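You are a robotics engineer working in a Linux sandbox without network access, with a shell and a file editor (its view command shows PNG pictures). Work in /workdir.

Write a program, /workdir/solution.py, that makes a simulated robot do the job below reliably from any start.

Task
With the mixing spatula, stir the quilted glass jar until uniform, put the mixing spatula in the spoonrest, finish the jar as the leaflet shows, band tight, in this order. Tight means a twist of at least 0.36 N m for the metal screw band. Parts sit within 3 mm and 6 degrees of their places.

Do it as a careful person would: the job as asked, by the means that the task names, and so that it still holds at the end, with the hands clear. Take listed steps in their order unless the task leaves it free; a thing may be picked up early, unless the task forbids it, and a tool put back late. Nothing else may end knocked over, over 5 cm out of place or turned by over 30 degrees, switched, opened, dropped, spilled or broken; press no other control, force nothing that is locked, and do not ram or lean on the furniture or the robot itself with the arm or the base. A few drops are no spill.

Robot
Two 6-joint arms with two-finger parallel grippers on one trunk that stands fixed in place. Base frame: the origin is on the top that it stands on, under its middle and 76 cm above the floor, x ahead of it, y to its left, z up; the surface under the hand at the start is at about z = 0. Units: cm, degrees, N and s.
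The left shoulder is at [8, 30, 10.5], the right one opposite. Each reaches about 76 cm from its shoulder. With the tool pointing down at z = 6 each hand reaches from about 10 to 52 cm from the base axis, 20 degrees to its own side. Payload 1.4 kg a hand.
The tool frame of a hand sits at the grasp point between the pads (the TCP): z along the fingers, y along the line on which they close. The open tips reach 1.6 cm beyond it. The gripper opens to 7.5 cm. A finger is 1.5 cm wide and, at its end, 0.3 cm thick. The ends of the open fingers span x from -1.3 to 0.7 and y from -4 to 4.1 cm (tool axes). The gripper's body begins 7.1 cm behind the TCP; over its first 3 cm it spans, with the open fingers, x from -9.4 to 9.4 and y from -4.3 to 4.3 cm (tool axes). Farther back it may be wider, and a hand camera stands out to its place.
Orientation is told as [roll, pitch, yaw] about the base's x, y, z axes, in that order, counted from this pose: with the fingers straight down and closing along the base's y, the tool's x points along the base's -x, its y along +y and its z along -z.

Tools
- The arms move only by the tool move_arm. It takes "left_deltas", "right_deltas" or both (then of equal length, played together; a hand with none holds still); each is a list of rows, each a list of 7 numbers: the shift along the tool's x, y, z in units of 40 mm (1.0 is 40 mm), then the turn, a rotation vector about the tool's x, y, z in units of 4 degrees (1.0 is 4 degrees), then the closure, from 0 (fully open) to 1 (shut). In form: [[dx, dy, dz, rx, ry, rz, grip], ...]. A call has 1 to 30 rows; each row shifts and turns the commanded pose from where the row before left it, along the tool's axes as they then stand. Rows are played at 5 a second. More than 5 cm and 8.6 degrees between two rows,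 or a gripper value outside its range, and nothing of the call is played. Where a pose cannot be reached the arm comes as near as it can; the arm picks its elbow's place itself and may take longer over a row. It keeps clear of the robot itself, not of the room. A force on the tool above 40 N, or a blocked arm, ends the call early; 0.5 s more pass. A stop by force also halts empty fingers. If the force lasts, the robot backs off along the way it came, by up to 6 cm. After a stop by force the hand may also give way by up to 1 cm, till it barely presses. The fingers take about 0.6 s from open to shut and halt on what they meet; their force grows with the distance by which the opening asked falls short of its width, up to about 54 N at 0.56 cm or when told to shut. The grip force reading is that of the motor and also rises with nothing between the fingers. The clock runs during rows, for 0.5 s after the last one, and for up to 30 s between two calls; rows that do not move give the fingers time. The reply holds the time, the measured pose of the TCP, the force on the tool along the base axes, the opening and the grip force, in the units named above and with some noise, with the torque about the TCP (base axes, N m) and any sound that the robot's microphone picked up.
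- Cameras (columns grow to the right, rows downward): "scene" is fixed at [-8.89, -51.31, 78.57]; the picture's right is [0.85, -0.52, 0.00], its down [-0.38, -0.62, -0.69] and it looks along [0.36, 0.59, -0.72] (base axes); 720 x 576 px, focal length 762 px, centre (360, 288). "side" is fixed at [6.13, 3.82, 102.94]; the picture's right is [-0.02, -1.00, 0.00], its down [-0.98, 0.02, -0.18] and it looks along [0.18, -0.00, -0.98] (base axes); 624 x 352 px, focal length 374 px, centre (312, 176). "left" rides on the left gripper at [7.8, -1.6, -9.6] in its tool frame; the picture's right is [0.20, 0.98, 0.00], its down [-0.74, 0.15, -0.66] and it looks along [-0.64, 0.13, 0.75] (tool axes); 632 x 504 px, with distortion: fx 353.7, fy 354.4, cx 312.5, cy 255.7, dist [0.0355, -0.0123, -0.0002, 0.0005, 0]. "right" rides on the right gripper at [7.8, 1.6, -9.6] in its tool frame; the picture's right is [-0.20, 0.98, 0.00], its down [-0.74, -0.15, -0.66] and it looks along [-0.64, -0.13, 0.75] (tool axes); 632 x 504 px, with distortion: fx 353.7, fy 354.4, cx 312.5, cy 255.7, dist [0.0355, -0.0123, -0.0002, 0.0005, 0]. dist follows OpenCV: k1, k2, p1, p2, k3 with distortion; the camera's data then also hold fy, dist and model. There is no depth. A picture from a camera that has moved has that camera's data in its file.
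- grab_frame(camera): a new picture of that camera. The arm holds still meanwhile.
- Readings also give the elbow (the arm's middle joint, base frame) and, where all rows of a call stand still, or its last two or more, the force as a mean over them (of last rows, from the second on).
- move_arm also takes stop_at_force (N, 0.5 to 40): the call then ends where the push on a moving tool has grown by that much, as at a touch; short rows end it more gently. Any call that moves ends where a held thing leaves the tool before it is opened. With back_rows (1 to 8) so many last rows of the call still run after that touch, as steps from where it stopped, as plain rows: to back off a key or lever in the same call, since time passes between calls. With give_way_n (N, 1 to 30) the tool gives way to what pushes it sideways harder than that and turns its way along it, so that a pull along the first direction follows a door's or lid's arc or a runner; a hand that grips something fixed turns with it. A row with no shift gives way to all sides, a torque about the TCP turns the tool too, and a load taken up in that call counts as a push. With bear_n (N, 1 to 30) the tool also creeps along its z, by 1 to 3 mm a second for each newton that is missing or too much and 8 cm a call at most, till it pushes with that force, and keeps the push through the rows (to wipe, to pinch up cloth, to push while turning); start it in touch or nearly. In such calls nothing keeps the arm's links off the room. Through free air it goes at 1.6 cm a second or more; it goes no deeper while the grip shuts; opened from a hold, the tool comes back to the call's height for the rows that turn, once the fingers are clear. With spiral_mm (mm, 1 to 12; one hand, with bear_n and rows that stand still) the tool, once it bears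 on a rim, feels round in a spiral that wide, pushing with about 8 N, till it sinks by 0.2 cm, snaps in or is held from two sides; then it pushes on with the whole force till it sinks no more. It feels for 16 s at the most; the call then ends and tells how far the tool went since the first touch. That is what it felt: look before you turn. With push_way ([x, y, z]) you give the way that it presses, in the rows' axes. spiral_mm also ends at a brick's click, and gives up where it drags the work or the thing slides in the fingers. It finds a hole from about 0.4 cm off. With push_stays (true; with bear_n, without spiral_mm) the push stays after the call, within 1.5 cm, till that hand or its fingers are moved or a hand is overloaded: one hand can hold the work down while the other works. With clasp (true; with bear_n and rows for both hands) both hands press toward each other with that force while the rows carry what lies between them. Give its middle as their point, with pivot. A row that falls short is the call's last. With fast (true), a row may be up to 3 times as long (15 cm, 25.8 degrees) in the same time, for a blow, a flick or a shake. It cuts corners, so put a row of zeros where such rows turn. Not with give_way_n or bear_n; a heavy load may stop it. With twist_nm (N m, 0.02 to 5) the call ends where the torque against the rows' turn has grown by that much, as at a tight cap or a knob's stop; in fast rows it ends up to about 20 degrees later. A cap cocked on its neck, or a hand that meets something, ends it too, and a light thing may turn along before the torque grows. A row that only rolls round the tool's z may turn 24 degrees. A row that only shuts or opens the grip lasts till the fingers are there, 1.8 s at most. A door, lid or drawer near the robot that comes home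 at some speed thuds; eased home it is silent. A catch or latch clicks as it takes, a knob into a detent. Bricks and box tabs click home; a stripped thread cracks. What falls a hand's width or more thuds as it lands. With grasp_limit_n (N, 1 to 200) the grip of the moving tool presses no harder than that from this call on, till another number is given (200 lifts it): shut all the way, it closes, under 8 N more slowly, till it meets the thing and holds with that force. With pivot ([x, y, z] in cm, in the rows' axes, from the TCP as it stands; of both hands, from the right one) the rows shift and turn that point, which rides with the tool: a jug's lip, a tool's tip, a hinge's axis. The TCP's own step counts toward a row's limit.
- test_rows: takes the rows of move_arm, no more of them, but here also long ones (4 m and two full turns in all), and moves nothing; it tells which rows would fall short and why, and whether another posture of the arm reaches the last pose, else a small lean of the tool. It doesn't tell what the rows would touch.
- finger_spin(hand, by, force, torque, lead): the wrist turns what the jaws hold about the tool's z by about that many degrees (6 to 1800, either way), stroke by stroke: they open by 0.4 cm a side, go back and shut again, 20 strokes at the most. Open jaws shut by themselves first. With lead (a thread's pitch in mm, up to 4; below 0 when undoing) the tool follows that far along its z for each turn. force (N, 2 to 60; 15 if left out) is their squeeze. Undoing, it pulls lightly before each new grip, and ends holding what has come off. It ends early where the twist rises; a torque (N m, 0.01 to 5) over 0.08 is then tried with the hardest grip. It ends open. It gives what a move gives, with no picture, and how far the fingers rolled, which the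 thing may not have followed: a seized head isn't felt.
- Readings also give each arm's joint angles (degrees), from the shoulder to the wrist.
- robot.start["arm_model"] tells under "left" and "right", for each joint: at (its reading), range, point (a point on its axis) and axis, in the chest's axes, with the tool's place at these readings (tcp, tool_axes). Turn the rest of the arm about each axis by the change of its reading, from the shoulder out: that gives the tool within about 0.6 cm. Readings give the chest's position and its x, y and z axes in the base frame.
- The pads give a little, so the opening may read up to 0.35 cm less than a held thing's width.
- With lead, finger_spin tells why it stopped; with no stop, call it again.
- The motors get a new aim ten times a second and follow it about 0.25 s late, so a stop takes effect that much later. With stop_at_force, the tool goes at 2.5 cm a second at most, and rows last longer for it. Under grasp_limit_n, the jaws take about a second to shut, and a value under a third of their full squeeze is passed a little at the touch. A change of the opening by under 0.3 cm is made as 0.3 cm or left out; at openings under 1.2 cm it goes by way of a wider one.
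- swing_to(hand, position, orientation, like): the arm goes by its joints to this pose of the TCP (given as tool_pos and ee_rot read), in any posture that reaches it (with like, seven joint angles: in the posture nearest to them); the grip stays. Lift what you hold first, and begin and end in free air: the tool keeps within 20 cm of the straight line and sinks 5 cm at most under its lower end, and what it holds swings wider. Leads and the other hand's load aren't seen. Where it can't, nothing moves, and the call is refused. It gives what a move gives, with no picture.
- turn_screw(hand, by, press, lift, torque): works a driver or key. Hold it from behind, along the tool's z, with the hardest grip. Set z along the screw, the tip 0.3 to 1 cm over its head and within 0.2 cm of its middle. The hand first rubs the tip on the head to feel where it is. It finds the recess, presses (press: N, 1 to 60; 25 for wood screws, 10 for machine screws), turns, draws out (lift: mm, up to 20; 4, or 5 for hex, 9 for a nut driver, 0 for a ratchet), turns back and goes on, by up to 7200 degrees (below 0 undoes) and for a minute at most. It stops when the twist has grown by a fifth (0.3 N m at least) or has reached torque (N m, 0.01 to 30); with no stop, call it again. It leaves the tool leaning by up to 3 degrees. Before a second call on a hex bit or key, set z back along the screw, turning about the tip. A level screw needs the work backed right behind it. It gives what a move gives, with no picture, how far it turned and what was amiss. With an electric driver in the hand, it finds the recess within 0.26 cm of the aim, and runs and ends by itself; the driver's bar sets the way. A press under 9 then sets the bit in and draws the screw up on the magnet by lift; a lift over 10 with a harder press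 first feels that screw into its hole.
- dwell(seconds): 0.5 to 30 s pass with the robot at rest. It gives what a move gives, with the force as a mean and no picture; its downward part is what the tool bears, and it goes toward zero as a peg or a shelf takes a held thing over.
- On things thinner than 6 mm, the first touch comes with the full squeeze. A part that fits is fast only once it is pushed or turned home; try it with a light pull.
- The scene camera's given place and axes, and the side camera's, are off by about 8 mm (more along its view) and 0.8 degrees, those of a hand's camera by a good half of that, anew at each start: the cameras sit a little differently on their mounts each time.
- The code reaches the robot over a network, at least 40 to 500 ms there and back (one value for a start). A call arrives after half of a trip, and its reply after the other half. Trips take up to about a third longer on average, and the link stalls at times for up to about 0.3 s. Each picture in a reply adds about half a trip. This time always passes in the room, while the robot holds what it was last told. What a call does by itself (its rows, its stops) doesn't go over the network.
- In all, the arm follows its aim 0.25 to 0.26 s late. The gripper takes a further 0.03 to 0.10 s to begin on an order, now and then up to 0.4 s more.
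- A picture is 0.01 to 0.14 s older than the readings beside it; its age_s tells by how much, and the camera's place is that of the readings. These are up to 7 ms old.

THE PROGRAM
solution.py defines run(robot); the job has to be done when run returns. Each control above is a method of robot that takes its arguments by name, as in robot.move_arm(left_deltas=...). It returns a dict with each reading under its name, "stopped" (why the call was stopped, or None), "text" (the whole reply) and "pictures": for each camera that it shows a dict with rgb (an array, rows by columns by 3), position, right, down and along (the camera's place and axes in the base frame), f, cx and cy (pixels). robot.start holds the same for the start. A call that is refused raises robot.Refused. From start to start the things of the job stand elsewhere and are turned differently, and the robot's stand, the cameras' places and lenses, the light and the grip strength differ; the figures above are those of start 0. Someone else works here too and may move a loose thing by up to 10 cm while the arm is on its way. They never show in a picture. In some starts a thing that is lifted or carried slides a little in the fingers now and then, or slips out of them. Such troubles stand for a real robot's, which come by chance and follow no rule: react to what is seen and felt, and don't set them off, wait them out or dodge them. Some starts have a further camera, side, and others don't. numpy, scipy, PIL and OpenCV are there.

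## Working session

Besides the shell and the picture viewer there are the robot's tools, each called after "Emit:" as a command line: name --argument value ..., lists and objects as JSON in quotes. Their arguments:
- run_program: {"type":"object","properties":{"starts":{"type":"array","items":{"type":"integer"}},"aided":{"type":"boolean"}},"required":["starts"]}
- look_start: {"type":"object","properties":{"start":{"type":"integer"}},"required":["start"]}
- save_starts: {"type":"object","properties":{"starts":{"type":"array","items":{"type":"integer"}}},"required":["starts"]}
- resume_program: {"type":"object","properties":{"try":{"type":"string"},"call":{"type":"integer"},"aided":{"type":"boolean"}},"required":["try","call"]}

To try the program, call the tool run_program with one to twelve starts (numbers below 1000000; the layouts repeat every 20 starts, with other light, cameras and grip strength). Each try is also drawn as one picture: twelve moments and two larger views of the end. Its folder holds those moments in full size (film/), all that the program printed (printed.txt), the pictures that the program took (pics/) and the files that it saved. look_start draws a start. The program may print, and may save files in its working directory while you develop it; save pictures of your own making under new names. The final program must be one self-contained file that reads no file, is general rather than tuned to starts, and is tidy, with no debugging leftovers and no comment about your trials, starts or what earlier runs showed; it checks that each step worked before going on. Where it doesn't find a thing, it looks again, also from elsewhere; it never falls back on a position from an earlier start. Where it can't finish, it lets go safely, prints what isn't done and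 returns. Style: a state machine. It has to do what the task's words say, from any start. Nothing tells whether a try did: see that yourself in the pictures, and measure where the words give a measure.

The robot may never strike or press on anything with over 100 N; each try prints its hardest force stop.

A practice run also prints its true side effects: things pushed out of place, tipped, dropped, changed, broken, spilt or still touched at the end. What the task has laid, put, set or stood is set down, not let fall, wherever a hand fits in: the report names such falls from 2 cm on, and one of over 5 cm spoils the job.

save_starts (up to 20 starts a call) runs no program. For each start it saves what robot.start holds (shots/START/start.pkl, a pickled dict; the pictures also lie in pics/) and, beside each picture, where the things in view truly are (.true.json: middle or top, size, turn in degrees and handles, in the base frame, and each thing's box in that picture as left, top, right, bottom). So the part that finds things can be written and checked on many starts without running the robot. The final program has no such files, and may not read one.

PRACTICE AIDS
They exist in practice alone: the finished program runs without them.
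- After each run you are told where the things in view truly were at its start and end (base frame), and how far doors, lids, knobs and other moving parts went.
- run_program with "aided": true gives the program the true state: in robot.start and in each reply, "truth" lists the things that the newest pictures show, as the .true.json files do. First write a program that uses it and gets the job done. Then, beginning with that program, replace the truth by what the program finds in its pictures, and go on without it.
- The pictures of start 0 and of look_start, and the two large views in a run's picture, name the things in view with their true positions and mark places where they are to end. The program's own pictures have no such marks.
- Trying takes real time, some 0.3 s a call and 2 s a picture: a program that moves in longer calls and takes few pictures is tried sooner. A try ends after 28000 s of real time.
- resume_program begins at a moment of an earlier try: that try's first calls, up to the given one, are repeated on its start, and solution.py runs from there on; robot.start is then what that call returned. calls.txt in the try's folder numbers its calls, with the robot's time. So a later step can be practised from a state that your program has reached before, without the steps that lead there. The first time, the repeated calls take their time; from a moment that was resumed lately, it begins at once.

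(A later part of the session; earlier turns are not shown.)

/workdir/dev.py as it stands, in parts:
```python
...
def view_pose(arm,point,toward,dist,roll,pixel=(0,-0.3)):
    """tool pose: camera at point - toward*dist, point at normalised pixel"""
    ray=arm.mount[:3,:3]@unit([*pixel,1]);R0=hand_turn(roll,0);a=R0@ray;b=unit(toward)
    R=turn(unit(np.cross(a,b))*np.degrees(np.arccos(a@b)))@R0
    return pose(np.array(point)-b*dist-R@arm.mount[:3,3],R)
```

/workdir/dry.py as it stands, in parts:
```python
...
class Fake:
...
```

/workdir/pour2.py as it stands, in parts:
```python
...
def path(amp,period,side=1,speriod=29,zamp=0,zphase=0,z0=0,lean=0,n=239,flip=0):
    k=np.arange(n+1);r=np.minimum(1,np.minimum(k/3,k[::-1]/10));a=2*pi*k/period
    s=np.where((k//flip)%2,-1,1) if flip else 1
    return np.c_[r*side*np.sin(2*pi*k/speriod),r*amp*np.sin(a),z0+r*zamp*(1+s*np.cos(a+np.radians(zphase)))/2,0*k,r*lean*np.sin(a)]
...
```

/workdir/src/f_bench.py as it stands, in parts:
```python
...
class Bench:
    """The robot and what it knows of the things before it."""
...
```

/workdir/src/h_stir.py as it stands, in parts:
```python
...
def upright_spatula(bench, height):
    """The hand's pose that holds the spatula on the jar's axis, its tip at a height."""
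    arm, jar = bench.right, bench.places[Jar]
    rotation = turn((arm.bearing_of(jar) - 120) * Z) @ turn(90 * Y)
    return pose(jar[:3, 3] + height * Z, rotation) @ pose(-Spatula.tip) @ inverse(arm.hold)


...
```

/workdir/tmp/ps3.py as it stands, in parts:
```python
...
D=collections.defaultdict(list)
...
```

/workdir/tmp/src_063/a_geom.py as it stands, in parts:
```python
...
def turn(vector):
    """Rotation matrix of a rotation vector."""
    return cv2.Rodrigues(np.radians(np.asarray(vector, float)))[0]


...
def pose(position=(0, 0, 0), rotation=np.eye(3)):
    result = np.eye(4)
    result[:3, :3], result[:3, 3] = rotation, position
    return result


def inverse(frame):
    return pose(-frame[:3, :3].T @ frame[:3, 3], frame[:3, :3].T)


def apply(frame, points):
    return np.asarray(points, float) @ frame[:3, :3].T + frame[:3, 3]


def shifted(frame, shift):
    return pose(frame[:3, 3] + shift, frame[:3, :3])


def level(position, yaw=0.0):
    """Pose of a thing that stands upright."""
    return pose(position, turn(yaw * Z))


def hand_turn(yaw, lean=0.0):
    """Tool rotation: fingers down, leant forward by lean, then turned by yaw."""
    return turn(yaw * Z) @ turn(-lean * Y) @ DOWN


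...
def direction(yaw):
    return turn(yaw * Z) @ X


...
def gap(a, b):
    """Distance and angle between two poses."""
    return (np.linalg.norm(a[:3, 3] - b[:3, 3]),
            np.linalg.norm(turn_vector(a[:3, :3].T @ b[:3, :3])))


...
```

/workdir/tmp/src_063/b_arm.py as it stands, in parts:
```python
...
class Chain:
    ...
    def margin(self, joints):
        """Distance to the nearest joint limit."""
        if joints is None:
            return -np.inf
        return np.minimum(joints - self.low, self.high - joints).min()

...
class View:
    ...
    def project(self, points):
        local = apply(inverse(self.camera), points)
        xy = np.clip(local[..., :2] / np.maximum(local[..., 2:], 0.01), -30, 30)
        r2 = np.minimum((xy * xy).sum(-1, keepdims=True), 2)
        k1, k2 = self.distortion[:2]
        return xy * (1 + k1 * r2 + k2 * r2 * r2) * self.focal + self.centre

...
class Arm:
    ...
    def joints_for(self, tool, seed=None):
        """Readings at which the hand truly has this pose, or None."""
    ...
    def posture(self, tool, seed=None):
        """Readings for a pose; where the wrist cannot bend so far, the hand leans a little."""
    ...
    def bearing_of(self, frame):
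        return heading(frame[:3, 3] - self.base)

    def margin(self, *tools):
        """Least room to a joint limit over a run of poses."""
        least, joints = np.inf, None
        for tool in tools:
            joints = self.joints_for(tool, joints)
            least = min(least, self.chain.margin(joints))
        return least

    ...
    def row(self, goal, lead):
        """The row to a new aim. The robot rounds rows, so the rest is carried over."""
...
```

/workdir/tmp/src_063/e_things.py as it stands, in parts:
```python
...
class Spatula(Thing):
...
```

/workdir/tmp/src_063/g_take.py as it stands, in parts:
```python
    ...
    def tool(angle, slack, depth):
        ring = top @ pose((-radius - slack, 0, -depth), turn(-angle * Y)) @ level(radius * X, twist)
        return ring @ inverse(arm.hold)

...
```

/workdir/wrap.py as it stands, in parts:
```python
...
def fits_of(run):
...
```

```bash
cd /workdir; cat src/d_vision.py | sed -n 1,215p; sed -n 1,30p src/b_arm.py; grep -n "def view_pose" -A12 dev.py
```

```text
# ---------------------------------------------------------------- measuring by edges

def clear_mask(view):
    """The part of a hand camera's picture that its own hand leaves free."""
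    mask = np.zeros(view.grey.shape, np.uint8)
    mask[2:420, 2:-2] = 1
    for side in (-1, 1):
        corners = (FINGER + Y * view.opening / 2) * (1, side, 1)
        hull = cv2.convexHull(view.project(apply(view.tool, corners)).round().astype(np.int32))
        cv2.fillPoly(mask, [hull], 0)
        cv2.polylines(mask, [hull], True, 0, 7)
    return mask


def sample(image, pixels, method=cv2.INTER_LINEAR):
    return cv2.remap(image, pixels.astype(np.float32), None, method)


class Circle:
    """A level circular edge, or the outline of a ring that is rounded with radius tube.

    arc limits it to a range of angles from the viewer's side.
    """

    def __init__(self, radius, z, y=0.0, arc=(0, 180), tube=0.0):
        self.radius, self.centre, self.arc, self.tube = radius, np.array([0, y, z]), arc, tube

    def seen_from(self, eye):
        angles = np.linspace(-180, 180, int(14 + 18 * self.radius), endpoint=False)
        angles = angles[(np.abs(angles) >= self.arc[0]) & (np.abs(angles) <= self.arc[1])]
        angles = np.radians(angles + heading(eye - self.centre))
        outward = np.c_[np.cos(angles), np.sin(angles), 0 * angles]
        points, tangents = self.centre + self.radius * outward, np.cross(Z, outward)
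        return points + self.tube * unit(np.cross(tangents, eye - points)), tangents


class Flanks:
    """The two sides of an upright cylinder or cone, from one (radius, z) to another."""

    def __init__(self, low, high, y=0.0):
        self.low, self.high, self.foot = np.array(low), np.array(high), Y * y

    def seen_from(self, eye):
        eye = eye - self.foot
        slope = (self.high - self.low)[0] / (self.high - self.low)[1]
        radii, heights = np.linspace(self.low, self.high, int(3 + 4 * (self.high - self.low)[1])).T
        cosine = (radii + slope * (eye[2] - heights)) / np.hypot(*eye[:2])
        angles = np.arccos(np.clip(cosine, -1, 1))
        angles = np.r_[angles, -angles] + np.radians(heading(eye))
        outward = np.c_[np.cos(angles), np.sin(angles), 0 * angles]
        points = self.foot + outward * np.tile(radii, 2)[:, None] + np.outer(np.tile(heights, 2), Z)
        return points, unit(Z + slope * outward)


class Outline:
    """A chain of straight edges."""

    def __init__(self, corners):
        points, tangents = [], []
        for a, b in zip(np.array(corners, float), np.array(corners[1:], float)):
            count = int(3 * np.linalg.norm(b - a)) + 2
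            points += list(np.linspace(a, b, 2 * count + 1)[1::2])
            tangents += [unit(b - a)] * count
        self.points, self.tangents = np.array(points), np.array(tangents)

    def seen_from(self, eye):
        return self.points, self.tangents


def edge_strips(edges, frame, view, offsets):
    """Edge strength across each visible edge point, and how a change of pose moves the point."""
    eye = apply(inverse(frame), view.camera[:3, 3])
    points, tangents = (np.vstack(part) for part in zip(*(edge.seen_from(eye) for edge in edges)))
    pixels = view.project(apply(frame, points))
    along = unit(view.project(apply(frame, points + 0.01 * tangents)) - pixels)
    across = along[:, ::-1] * (1, -1)
    motions = [np.broadcast_to(axis, points.shape) for axis in (X, Y, Z)]
    motions += [np.radians(np.cross(axis, points)) for axis in (X, Y, Z)]
    slopes = np.array([((view.project(apply(frame, points + 0.01 * motion)) - pixels) * across).sum(1)
                       for motion in motions]).T / 0.01
    grid = pixels[:, None] + across[:, None] * offsets[:, None]
    image = cv2.GaussianBlur(np.log(view.rgb + np.float32(25)), (0, 0), 0.7)
    colours = np.mean([sample(image, grid + k * along[:, None]) for k in (-1.5, 0, 1.5)], 0)
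    change = ndimage.gaussian_filter1d(colours, 1, axis=1, order=1) / (offsets[1] - offsets[0])
    lightness = change.mean(2, keepdims=True)
    strength = np.sqrt(lightness[..., 0] ** 2 + 4 * ((change - lightness) ** 2).sum(2))
    clear = sample(clear_mask(view), grid, cv2.INTER_NEAREST)
    visible = clear[:, len(offsets) // 2] > 0
    return (strength * clear)[visible], slopes[visible]


def fit_edges(edges, guess, views, spread, seed=0):
    """The pose near guess at which a thing's edges lie on those in the pictures.

    spread is the doubt about its shifts and turns in its own axes. Also gives
    the share of its visible edge that was found.
    """
    spread, offsets = np.array(spread, float), np.arange(-40, 40.1, 0.5)
    random = np.random.default_rng(seed)
    frame, moved, share = guess, np.zeros(6), 0.0
    for width in (1.0, 0.2, 0.0):
        strips = [edge_strips(edges, frame, view, offsets) for view in views]
        strength, slopes = (np.vstack(part) for part in zip(*strips))
        if len(slopes) < 12:
            return guess, 0.0
        slopes = slopes * spread
        before, here, after = strength[:, :-2], strength[:, 1:-1], strength[:, 2:]
        peaks = (here > before) * (here >= after) * here ** 2 / (here ** 2 + 0.025 ** 2)
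        places = offsets[1:-1] + 0.25 * (after - before) / np.maximum(2 * here - before - after, 1e-9)
        places = np.where(peaks > 0, places, 1e3)
        step = best_alignment(peaks, slopes, moved, width, random) if width else np.zeros(6)
        rows = np.arange(len(slopes))
        for tolerance in (2, 1.5, 1, 1, 0.8, 0.8):
            votes = peaks * np.exp(-0.5 * ((places - (slopes @ step)[:, None]) / tolerance) ** 2)
            nearest, weight = places[rows, votes.argmax(1)], votes.max(1)
            step = np.linalg.solve(slopes.T * weight @ slopes + 2 * np.eye(6),
                                   slopes.T @ (weight * nearest) - 2 * moved)
        frame = frame @ pose((step * spread)[:3], turn((step * spread)[3:]))
        moved, share = moved + step, weight.mean()
    return frame, share


def locate(edges, guess, views, spread):
    """The best of some fits, each with a wider search than the one before."""
    frame, share = fit_edges(edges, guess, views, spread)
    for seed, wider in enumerate((1.5, 2.2), 1):
        if share < 0.7:
            other = fit_edges(edges, guess, views, np.multiply(spread, (wider, wider, 1, 1, 1, 1)), seed)
            if other[1] > share + 0.04:
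                frame, share = other
    return frame, share


def best_alignment(peaks, slopes, moved, width, random):
    """Random search, from coarse to fine, for the step that puts most points on edges."""
    rows = np.unique(np.linspace(0, len(slopes) - 1, 260).astype(int))
    steps = width * random.normal(size=(4000, 6))
    scale = 1 / np.maximum(np.sqrt((slopes ** 2).mean(0)), 1e-6)
    for blur in (2.5, 1.8, 1.3, 1.0, 0.8):
        kernel = -0.5 * (np.arange(-12, 13) / 2 / blur) ** 2
        field = np.exp(ndimage.grey_dilation(np.log(peaks[rows] + 1e-6), structure=kernel[None]))
        columns = (2 * steps @ slopes[rows].T + field.shape[1] / 2).astype(int)
        scores = field[np.arange(len(rows)), columns.clip(0, field.shape[1] - 1)].mean(1)
        scores -= 0.003 * ((steps + moved) ** 2).sum(1)
        best = steps[np.argsort(-scores)[:60]]
        noise = random.normal(size=(1500, 6)) * np.minimum(0.7 * blur * scale, 0.4)
        steps = np.vstack([best, np.repeat(best, 25, 0) + noise])
    return best[0]


# ---------------------------------------------------------------- finding things

PLAN_SCALE = 5                                       # pixels to the cm
PLAN = np.stack(np.meshgrid(np.arange(-4, 58, 1 / PLAN_SCALE), np.arange(-38, 46, 1 / PLAN_SCALE),
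                            [0.0], indexing="ij"), -1)[:, :, 0]


class Plan:
    """All views laid onto one level plane, where only what lies at that height is sharp."""

    def __init__(self, views, z):
        points = PLAN + z * Z
        total = np.zeros(PLAN.shape[:2] + (6,), np.float32)
        for view in views:
            pixels = view.project(points)
            image = cv2.GaussianBlur(np.log(view.rgb + np.float32(25)), (0, 0), 1)
            mask = clear_mask(view)
            colour = sample(image - np.median(image[::4, ::4][mask[::4, ::4] > 0], 0), pixels)
            way = view.camera[:3, 3] - points
            weight = cv2.erode(sample(mask, pixels, cv2.INTER_NEAREST), np.ones((3, 3), np.uint8))
            weight = weight * np.clip(30 * way[..., 2] / (way ** 2).sum(2) - 0.15, 0, 1)
            gx, gy = (cv2.Sobel(colour, cv2.CV_32F, *order) / 8 for order in ((0, 1), (1, 0)))
            power = (gx * gx + gy * gy).mean(2) + 0.05 ** 2
            layers = np.dstack([colour, (gx * gx - gy * gy).mean(2) / power,
                                (2 * gx * gy).mean(2) / power, np.ones_like(power)])
            total += weight[..., None] * layers
        layers = total / (total[..., 5:] + 0.3)
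        red, green, blue, self.straight, self.slanted, _ = layers.transpose(2, 0, 1)
        self.light, self.warm = (red + green + blue) / 3, red - blue
        self.green = green - np.maximum(red, blue)
        self.yellow = np.minimum(red, green) - blue
        self.purple = np.minimum(red, blue) - green + (blue - red) / 4

    def ring(self, radius):
        """How well each point is the centre of a circular edge."""
        x, y = stamp_axes(radius + 1)
        weight = np.exp(-0.5 * ((np.hypot(x, y) - radius) / 0.12) ** 2)
        weight /= weight.sum() * (x * x + y * y + 1e-9)
        return np.maximum(0, stamped(self.straight, weight * (x * x - y * y))
                          + stamped(self.slanted, weight * 2 * x * y))


def stamp_axes(reach, yaw=0.0):
    steps = np.arange(-int(reach * PLAN_SCALE), int(reach * PLAN_SCALE) + 1) / PLAN_SCALE
    x, y = np.meshgrid(steps, steps, indexing="ij")
    c, s, _ = direction(yaw)
    return c * x + s * y, c * y - s * x


def stamped(layer, stamp):
    return cv2.filter2D(np.float32(layer), -1, np.float32(stamp), borderType=cv2.BORDER_CONSTANT)


def around(layer, inner, outer):
    """Mean of a layer between two distances from each point."""
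    distance = np.hypot(*stamp_axes(outer))
    inside = (distance >= inner) & (distance <= outer)
    return stamped(layer, inside / inside.sum())


def patch(layer, yaw, xs, ys):
    """Mean of a layer over a turned rectangle that goes with each point."""
    x, y = stamp_axes(np.hypot(np.abs(xs).max(), np.abs(ys).max()), yaw)
    inside = (x >= xs[0]) & (x <= xs[1]) & (y >= ys[0]) & (y <= ys[1])
    return stamped(layer, inside / inside.sum())
# ---------------------------------------------------------------- the robot

JOINTS = [0, 1, 3, 4, 5, 6]          # the readings also list a joint that cannot move
FULL_OPENING, FULL_SQUEEZE = 7.5, 54
FRICTION = np.array([0.28, 0.62, 0.42, 0.42, 0.48, 0.45])   # how far a joint trails its aim
FLEX = np.array([0, 0.04, 0.04, 0.45, 0.6, 0.6])            # sag per N m of weight
PLAY = np.array([0.13, 0.025, 0.01, 0.01, 0.03, 0.035])     # slack behind each motor
STIFFNESS = np.array([80, 80, 80, 10, 10, 10])              # N m per radian
SWIVEL, SHOULDER, WRIST = np.array([[1, 0, 0, 0, 0, 0], [0, 1, 0, 0, 0, 0], [0, 0, 0, 1, 1, 1]])
LINK_MASSES = np.array([0, 1.4, 1.0, 0.46, 0.35, 0.6])
HAND_CENTRE = (-3.4, 0, -10)
TIP = 1.55 * Z                       # the point between the fingers' ends
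FINGERTIPS = np.array([[0.4, -4.0, 1.64], [0.4, 4.0, 1.64]])
FINGER = np.array([[0.7, 0, 1.6], [-0.6, 0, 1.5], [-4.5, 0, -4.1], [-9, 0, -6.5], [1.2, 0, -5.7],
                   [0.7, 0.35, 1.6], [0.9, 0.9, -1.0], [1.4, 2.8, -5.7], [1.4, 2.8, -7.2]])
PALM = np.array(list(itertools.product((-10.3, -6, -2, 1.5), (-4.3, 0, 4.3), (-7, -8.7))))
CAMERA_BODY = np.array(list(itertools.product((-1.4, 1.4), (-1.4, 1.4), (-2.6, 0.2))))
HEADROOM = 12.0                      # hands travel above this height
MAST_ROOM = 7.0                      # and this far from the robot's own mast
PARKED = np.array([0, -20, 105, 70, 90, 0.0])
SIDEWAYS = np.array([0, 0, 130, -20, 90, 90.0])             # one finger above the other


class Chain:
    """Kinematics of one arm."""

    def __init__(self, start, side):
        model = start["arm_model"][side]
        chest = pose(start["chest position"], np.array(start["chest axes"]).T)
        self.home = np.array(model["at"])[JOINTS]
54:def view_pose(arm,point,toward,dist,roll,pixel=(0,-0.3)):
55-    """tool pose: camera at point - toward*dist, point at normalised pixel"""
56-    ray=arm.mount[:3,:3]@unit([*pixel,1]);R0=hand_turn(roll,0);a=R0@ray;b=unit(toward)
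57-    R=turn(unit(np.cross(a,b))*np.degrees(np.arccos(a@b)))@R0
58-    return pose(np.array(point)-b*dist-R@arm.mount[:3,3],R)
```

```bash
cd /workdir && cat wrap.py; cat tmp/full.py; cat tmp/d.py; cat dry2.py; ls runs/065_start16/pics | sed -n '30,60p' | tr '\n' ' '; grep -n "^def \|^[A-Z_, ]* =" src/a_geom.py
```

```text
"""instrumented run of the state machine"""
from meas import *
import copy
KEY={'jar':'quilted','lid':'flat metal','band':'screw band','label':'scrub label','collar':'collar','scoop':'scoop','vial':'vial','spatula':'spatula','spoonrest':'spoonrest','board':'board'}
def short(n): return next((k for k,v in KEY.items() if v in n),n)
def go(robot,resume=None,until=None,scene=True,skip=(),edit=None):
    if resume:
        d=load(resume,robot);bench=d['bench'];R=bench.rig.robot;state=d['state']
    else: R=Proxy(robot);bench=Bench(R);state=ORDER[0]
    was={};fits=[];views={};cnt=[0]
    def moved(name=None,kw=None,rep=None):
        for n,t in R.truth.items():
            if n=='lid' or any(a.held and KEY[a.held.name] in n for a in bench.arms): continue
            c=np.array(t.get('centre',t.get('top')));now=(c,t.get('tilt',0),t.get('yaw',0))
            if n in was and np.linalg.norm(c-was[n][0])<.25 and abs(now[1]-was[n][1])<3 and abs(wrap(now[2]-was[n][2]))<(999 if 'band' in n else 2 if 'quilted' in n else 4): continue
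            if n in was: log('      ~',R.n,short(n),c,'y%d t%d'%(now[2],now[1]))
            was[n]=now
    moved();R.hook=moved
    look=Arm.look
    def look2(a):
        v=look(a);v.n=R.n;v.side=a.side;views[v.n]=v;return v
    Arm.look=look2
    fe=core.fit_edges;lc=core.locate
    def fe2(edges,guess,vs,spread,*a,fe=fe,**k):
        F,q=fe(edges,guess,vs,spread,*a,**k);fr=sys._getframe(1)
        if fr.f_code.co_name=='locate': return F,q
        th=fr.f_locals.get('thing') or getattr(fr.f_locals.get('arm'),'held',None)
        name=th.name if th else '?';t=R.T(KEY.get(name,'?'));c=t.get('centre',t.get('top'))
        fits.append(dict(name=name,by=fr.f_code.co_name,edges=edges,guess=guess,F=F,q=q,spread=spread,views=[v.n for v in vs],truth=t))
        if fr.f_code.co_name!='find': log('   fit',len(fits)-1,name,fr.f_code.co_name[7:],[v.side[0]+str(v.n) for v in vs],F[:3,3],'y%.0f t%.0f q%.2f'%(yaw_of(F),tilt_of(F),q),'d%.2f'%gap(F,guess)[0],'T',c,t.get('tilt') or '')
        return F,q
    import functools;core.fit_edges=fe2;core.locate=functools.partial(fe2,fe=lc)
    fd=Survey.find
    def fd2(s,th,*a,**k):
        F=fd(s,th,*a,**k);t=R.T(KEY.get(th.name,'?'));log('   find',th.name,None if F is None else '%s %d'%(F[:3,3],yaw_of(F)),'T',t.get('centre',t.get('top')),t['yaw']);return F
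    Survey.find=fd2
    def traced(owner,name,fmt):
        f=getattr(owner,name)
        def g(*a,**k):
            r=f(*a,**k);log('  ',name,R.n,fmt(a,r));return r
        setattr(owner,name,g)
    traced(Arm,'shut',lambda a,r:'%s %s'%(a[0].opening,a[0].force.round(1)))
    traced(Arm,'one_sided',lambda a,r:a[0].opening)
    traced(Arm,'land',lambda a,r:apply(a[0].pose,TIP)-apply(a[1],TIP))
    traced(Rig,'feel',lambda a,r:(a[0].left.force,a[0].right.force))
    traced(core,'hook',lambda a,r:round(r,2));traced(core,'twist_band',lambda a,r:'%.2f %s jar %s band %s'%(a[0].twist,r-a[1],R.T('quilted')['yaw'],R.T('screw band')['yaw']))
    if hasattr(core,'tint'): traced(core,'tint',lambda a,r:round(r,3))
    class End(Exception): pass
    def wrapstep(name,f):
        def g(b,th):
            if name==until: raise End
            cnt[0]+=1;rig=b.rig;rig.robot=None;pickle.dump(dict(rig=rig,bench=b,n=R.n,truth=R.truth,state=name),open('c%d.pkl'%R.n,'wb'));rig.robot=R
            log('==',name,'call',R.n,'t',R.t,time.strftime('%T'))
            if name in skip: return
            try: return f(b,th)
            except StepFailed as e: log('!!',name,R.n,e);print('!',name,R.n,end='');raise
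            finally:
                if scene and name!=ORDER[0] and not name.startswith('take'): R.grab_frame(camera='scene')
        return g
    for k,v in list(STATES.items()): STATES[k]=(wrapstep(k,v[0]),)+v[1:]
    try:
        if edit: state=edit(bench) or state
        core.finish(bench,core.work(bench,state))
    except End: print('until',R.n)
    finally:
        log('end call',R.n,'t',R.t,time.strftime('%T'),'support',[a.support for a in bench.arms])
        out={}
        for n,v in views.items(): w=copy.copy(v);w.rgb=w.grey=None;out[n]=w
        pickle.dump(dict(fits=fits,views=out),open('fits.pkl','wb'))
def fits_of(run):
    d=pickle.load(open(f'/workdir/runs/{run}/fits.pkl','rb'))
    files={s:sorted(f for f in glob.glob(f'/workdir/runs/{run}/pics/*_{s}.png') if not os.path.basename(f).startswith('000_')) for s in('left','right')}
    for s in files:
        for v,f in zip([v for n,v in sorted(d['views'].items()) if v.side==s],files[s]): v.file=f
    class V(dict):
        def __getitem__(s,n):
            v=dict.__getitem__(s,n)
            if v.rgb is None: v.rgb=cv2.imread(v.file)[:,:,::-1].copy();v.grey=cv2.cvtColor(v.rgb,cv2.COLOR_RGB2GRAY)
            return v
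    return d['fits'],V(d['views'])

def show(run,ks,size=330,cols=4):
    fits,V=fits_of(run);ims=[]
    for k in ks:
        f=fits[k];ims+=[overlay(V[n],f['edges'],f['F'],size) for n in f['views'][:2]]
    montage(ims,cols,size)
import sys; sys.path.insert(0,'/workdir')
from wrap import *
def run(robot):
    core.SWIRLS=(1,);core.ROUNDS=(1,1)
    go(robot)
import sys;sys.path.insert(0,'/workdir')
import dry2
dry2.BEND=float(sys.argv[2]);dry2.dry(int(sys.argv[1]))
"""oracle dry run: python dry2.py layout [thing dx dy]..."""
import sys
from dev import *
from truth import truth
from hands import hand,cKDTree
src=open('/workdir/dry.py').read();exec(src[src.index('class Fake'):src.index('os.makedirs')])
KEY={'jar':'quilted','lid':'flat metal','band':'screw band','label':'scrub label','collar':'collar','scoop':'scoop','vial':'vial','spatula':'spatula','spoonrest':'spoonrest','board':'board'}
ST=dict(STATES);BEND=-2
def dry(s,moves={},check=True,only=None,verbose=False):
    T=truth(s);f=Fake();b=Bench(f);cur=[None,None];worst={};where={}
    def true(th):
        t=[v for k,v in T.items() if KEY[th.name] in k][0];c=np.array(t.get('centre',t.get('top')));m=moves.get(th.name,(0,0,0))
        return level(np.r_[c[:2]+m[:2],th.heights[0]],(t['yaw']+(0 if th in(Spatula,Spoonrest) else 90)+m[2])*(len(th.yaws)>1))
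    other=[(26,34.5,2.1,10.5),(33.5,41.5,1.7,8.2),(48.5,43.5,4.5,8),(-1,0,2.6,30),(0,0,5,6),(35.5,-2.7,2.2,1.8),(51.5,-23,4.5,5)]
    def survey(s):
        s.park(*s.arms)
        for th in THINGS: s.places[th]=true(th)
        s.clutter=np.array([np.r_[x,y,0]+r*direction(a) for x,y,r,h in other for a in range(0,360,45)])
    Bench.survey=survey;core.fit_edges=lambda e,g,v,sp,*a,**k:(g,.9-(sp[4]==7)*abs(np.degrees(np.arcsin((inverse(v[0].tool)@g)[2,0]))-BEND)/900);core.tint=core.turned_by=lambda *a:0.;core.SWIRLS=(1,);core.ROUNDS=(1,1)
    def shut(a,force=54):
        a.closure=1.;a.play([],still=1);a.opening=f.w[a.side]=Jar.width if(a.side=='right' and cur[1] is Band) else Jar.neck if cur[0]=='stir' else cur[1].width;f.lock[a.side]=a.opening
    Arm.press=lambda a,*x:None;Arm.shut=shut;f.lock={};f.rows=0;ma=f.move_arm;rp=f.rep;f.tq=0
    def rep():
        for k in list(f.lock):
            if f.w[k]>f.lock[k]: del f.lock[k]
            else: f.w[k]=f.lock[k]
        r=rp()
        if len(f.lock)==2 and cur[1] is Band: f.tq+=1
        r['left_wrist_torque']=[0,0,1.2*(f.tq>32)];return r
    f.rep=rep;H={}
    def note(k,d):
        if d<worst.get((cur[0],k),9):
            worst[cur[0],k]=d;fr=sys._getframe()
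            while '/src/' not in fr.f_code.co_filename or 'b_arm' in fr.f_code.co_filename: fr=fr.f_back
            where[cur[0],k]='@%s:%d'%(fr.f_code.co_name,fr.f_lineno)+(' %s %s %s %s'%(b.left.true_pose(f.q['left'])[:3,3].round(),f.q['left'].round(),b.right.true_pose(f.q['right'])[:3,3].round(),f.q['right'].round()) if verbose else '')
    def move_arm(**kw):
        for k in('left','right'):
            for row in kw.get(k+'_deltas',[]):
                f.rep=lambda:None;ma(**{k+'_deltas':[row]});f.t-=.9;f.rep=rep
                note('joint',f.c[k].margin(f.q[k])/2)
                if not check: continue
                W={}
                for a in b.arms:
                    w=round(max(f.w[a.side],f.lock.get(a.side,0)))
                    if(a.side,w)not in H: H[a.side,w]=hand(a,w)[::5]
                    W[a.side]=apply(a.true_pose(f.q[a.side]),H[a.side,w])
                a=getattr(b,k);P=W[k]
                if a.held is Spatula: P=np.vstack([P,apply(a.true_pose(f.q[k])@a.hold,np.linspace(-Spatula.tip,Spatula.tip,18))])
                if np.linalg.norm(W['left'].mean(0)-W['right'].mean(0))<35: note('hands',cKDTree(W['left' if k=='right' else 'right']).query(P,distance_upper_bound=3)[0].min()-.5)
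                for x,y,r,h in other: note('o%d'%y,np.hypot(np.maximum(np.hypot(P[:,0]-x,P[:,1]-y)-r,0),np.maximum(P[:,2]-h,0)).min())
                for th,F in b.places.items():
                    if th is not cur[1] and th is not a.held and th not in(Board,Spoonrest) and(F[2,3]<8 or th in(Scoop,Vial)): note(th.name,th.distance(F,P).min())
                m=(P[:,1]>-12)&(P[:,1]<27)&(P[:,2]<27)
                if m.any(): note('leaf',((48.8+.58*P[m,2]-P[m,0])*.865).min())
        f.t+=.9;f.rows+=1;return rep()
    f.move_arm=move_arm
    def ws(n,g):
        def h(b,th):
            cur[:]=n,th
            if only and not any(o in n for o in only+('survey',)): return
            try: return g(b,th)
            except StepFailed as e: print('!!',n,e);raise KeyboardInterrupt
        return h
    for k,v in ST.items(): STATES[k]=(ws(k,v[0]),)+v[1:]
    try: work(b,ORDER[0]);cur[0]='end';b.park(*b.arms)
    except KeyboardInterrupt: pass
    print(s,moves,'t',round(f.t),'calls',f.rows,('\n' if verbose else '; ').join('%s/%s %.1f%s'%(k[0].replace(' the ',' ')[:14],k[1],v,where[k]) for k,v in worst.items() if v<1 and not(k[1]=='jar' and not k[0].startswith('take'))),flush=True)
if __name__=='__main__':
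    for s in sys.argv[1:]: dry(int(s))
033_left.png 035_left.json 035_left.png 038_left.json 038_left.png 040_left.json 040_left.png 044_right.json 044_right.png 047_right.json 047_right.png 049_right.json 049_right.png 052_right.json 052_right.png 054_right.json 054_right.png 057_right.json 057_right.png 059_right.json 059_right.png 062_right.json 062_right.png 065_right.json 065_right.png 067_right.json 067_right.png 069_right.json 069_right.png 072_right.json 072_right.png 13:X, Y, Z = np.eye(3)
14:DOWN = np.diag([-1.0, 1.0, -1.0])
21:def require(condition, complaint):
28:def unit(v):
33:def turn(vector):
38:def turn_vector(matrix):
42:def pose(position=(0, 0, 0), rotation=np.eye(3)):
48:def inverse(frame):
52:def apply(frame, points):
56:def shifted(frame, shift):
60:def level(position, yaw=0.0):
65:def hand_turn(yaw, lean=0.0):
70:def heading(v):
74:def direction(yaw):
78:def wrap(angle):
82:def tilt_of(frame):
86:def yaw_of(frame):
90:def apart(a, b):
95:def gap(a, b):
101:def blend(a, b, share):
```

```bash
cd /workdir && python - <<'E'
import sys;sys.path.insert(0,'/workdir')
from wrap import *
ims=[]
for run in ('068_start1','068_start8'):
    fits,V=fits_of(run)
    f=[f for f in fits if f['name']=='spatula' and len(f['views'])==2][0]
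    for n in f['views']:
        v=V[n];im=v.rgb.copy();F=f['F'];J=np.r_[F[:2,3],0]
        for z in (10,18.5): cv2.circle(im,tuple(v.project(J+z*Z).round().astype(int)),5,(255,0,0),1)
        ims.append(cv2.resize(im,None,fx=.62,fy=.62,interpolation=cv2.INTER_AREA))
    g=[f for f in fits if f['name']=='spatula' and len(f['views'])==1 and V[f['views'][0]].side=='left'][-1]
    ims.append(cv2.resize(V[g['views'][0]].rgb,None,fx=.62,fy=.62,interpolation=cv2.INTER_AREA))
row([ims[:3],ims[3:]])
E
RUN=068 python - <<'E'
import sys;sys.path.insert(0,'/workdir/tmp')
from ps3 import *
for n in ('high','starR'): print(n,[(r['s'],r['i'],round(r['b'],2)) for r in D[n]])
E
```

```text
high [(10, 0, np.float64(0.14)), (10, 1, np.float64(0.1)), (10, 2, np.float64(0.06)), (8, 0, np.float64(0.17)), (8, 1, np.float64(0.12)), (8, 2, np.float64(0.12))]
starR [(1, 0, np.float64(0.17)), (1, 1, np.float64(0.11)), (1, 2, np.float64(0.12)), (2, 0, np.float64(0.18)), (2, 1, np.float64(0.11)), (2, 2, np.float64(0.05)), (3, 0, np.float64(0.12)), (3, 2, np.float64(0.15)), (4, 0, np.float64(0.17)), (4, 2, np.float64(0.16)), (6, 0, np.float64(0.2)), (6, 1, np.float64(0.16)), (7, 0, np.float64(0.17)), (7, 1, np.float64(0.17))]
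```

View /workdir/tmp/a.png

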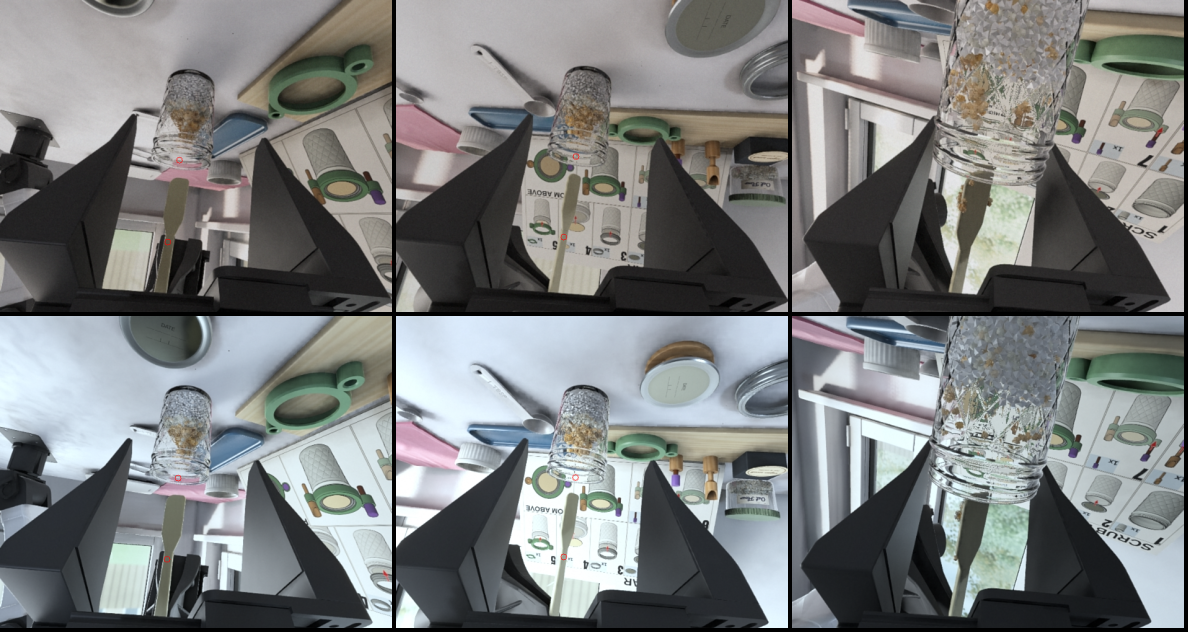

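```bash
cd /workdir && cp -r src tmp/src_068 && cat ed.py && sed -n 60,72p src/a_geom.py && sed -n 1,12p src/a_geom.py && python - <<'E'
import sys;sys.path.insert(0,'/workdir')
import dry2
from dry2 import *
f=Fake();b=Bench(f);b.places[Jar]=level((31.1,5.1,0));A=b.right;L=b.left
A.hold=inverse(Spatula.grasp)
up=upright_spatula(b,0.9)@A.hold;foot=apply(up,Spatula.tip)
for lean in (10,16,22):
  out=[]
  for yaw in range(0,360,45):
    d=direction(yaw);ft=foot-d*(lean-10)/6*1.0
    F=pose(ft,turn(lean*np.cross(Z,d)))@pose(-foot)@up;tool=F@Spatula.grasp
    seed=np.array([A.bearing_of(b.places[Jar])-26,26,72,79,25,93]);m=[]
    for T in (tool@pose(-5*Z),tool,shifted(tool,10*Z)):
        q=A.joints_for(T,seed);m.append(A.chain.margin(q))
    out.append('%d:%.0f'%(yaw,min(m)))
  print(lean,out)
for piv in (-15,-10,0,10,15):
    A.hold=inverse(Spatula.grasp@pose((0,0,0),turn(piv*Y)))
    print(piv,[A.joints_for(upright_spatula(b,h),seed).round() for h in (1,12)])
T=view_pose(L,np.array([31.1,5.1,5.]),-Z,20.5,60,(0,-.45));print(T.round(2),L.posture(T).round(),L.bearing_of(b.places[Jar]),L.chain.margin(L.posture(T)))
for yaw in (55,60,65):
  for lean in (-20,-15,-10,10,15,20): print(yaw,lean,round(gap(pose(T[:3,3],hand_turn(yaw,lean)),T)[1]),end='; ')
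E
```

```text
import glob
def ed(old,new):
    hit=[f for f in glob.glob('/workdir/src/*.py') if old in open(f).read()]
    assert len(hit)==1 and open(hit[0]).read().count(old)==1,(hit,old[:70])
    s=open(hit[0]).read();open(hit[0],'w').write(s.replace(old,new))
def redef(name,new):
    """replace a top-level def/class or a method by name"""
    import re
    for f in glob.glob('/workdir/src/*.py'):
        L=open(f).read().split('\n')
        for i,l in enumerate(L):
            m=re.match(r'( *)(def|class) %s\b'%name,l)
            if m:
                j=i+1
                while j<len(L) and (not L[j].strip() or len(L[j])-len(L[j].lstrip())>len(m[1])): j+=1
                if new:
                    while not L[j-1].strip(): j-=1
                open(f,'w').write('\n'.join(L[:i]+(new.strip('\n').split('\n') if new else [])+L[j:]));return
    raise KeyError(name)
def level(position, yaw=0.0):
    """Pose of a thing that stands upright."""
    return pose(position, turn(yaw * Z))


def hand_turn(yaw, lean=0.0):
    """Tool rotation: fingers down, leant forward by lean, then turned by yaw."""
    return turn(yaw * Z) @ turn(-lean * Y) @ DOWN


def heading(v):
    return np.degrees(np.arctan2(v[1], v[0]))

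"""Stir a sugar scrub, then close and dress its jar as the leaflet shows.

Units are cm, degrees, N and N m. A pose is a 4 x 4 matrix in the base frame.
"""
import itertools

import cv2
import numpy as np
from scipy import ndimage
from scipy.optimize import least_squares
from scipy.spatial.transform import Rotation

10 ['0:11', '45:10', '90:12', '135:12', '180:15', '225:17', '270:16', '315:13']
16 ['0:3', '45:2', '90:8', '135:13', '180:16', '225:16', '270:11', '315:4']
22 ['0:-5', '45:-6', '90:1', '135:13', '180:17', '225:14', '270:5', '315:-12']
-15 [array([ 32.,  22.,  95.,  53.,  42., 101.]), array([ 32.,  22.,  71.,  78.,  42., 101.])]
-10 [array([ 31.,  23.,  98.,  50.,  37., 101.]), array([ 31.,  21.,  75.,  74.,  37., 101.])]
0 [array([ 30.,  24., 102.,  42.,  27., 102.]), array([ 30.,  20.,  84.,  66.,  27., 102.])]
10 [array([ 29.,  26., 108.,  30.,  17., 106.]), array([ 29.,  19.,  92.,  54.,  17., 106.])]
15 [array([ 29.,  27., 111.,  20.,  13., 112.]), array([ 29.,  18.,  97.,  43.,  13., 112.])]
[[-0.49 -0.87 -0.09 32.57]
 [-0.83  0.49 -0.28  9.71]
 [ 0.28 -0.06 -0.96 13.93]
 [ 0.    0.    0.    1.  ]] [22. 11. 93. 74. 73. 82.] -44.77090973937291 13.705298786816158
55 -20 7; 55 -15 7; 55 -10 9; 55 10 27; 55 15 32; 55 20 37; 60 -20 5; 60 -15 4; 60 -10 7; 60 10 27; 60 15 32; 60 20 37; 65 -20 7; 65 -15 6; 65 -10 9; 65 10 27; 65 15 32; 65 20 37; 
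```

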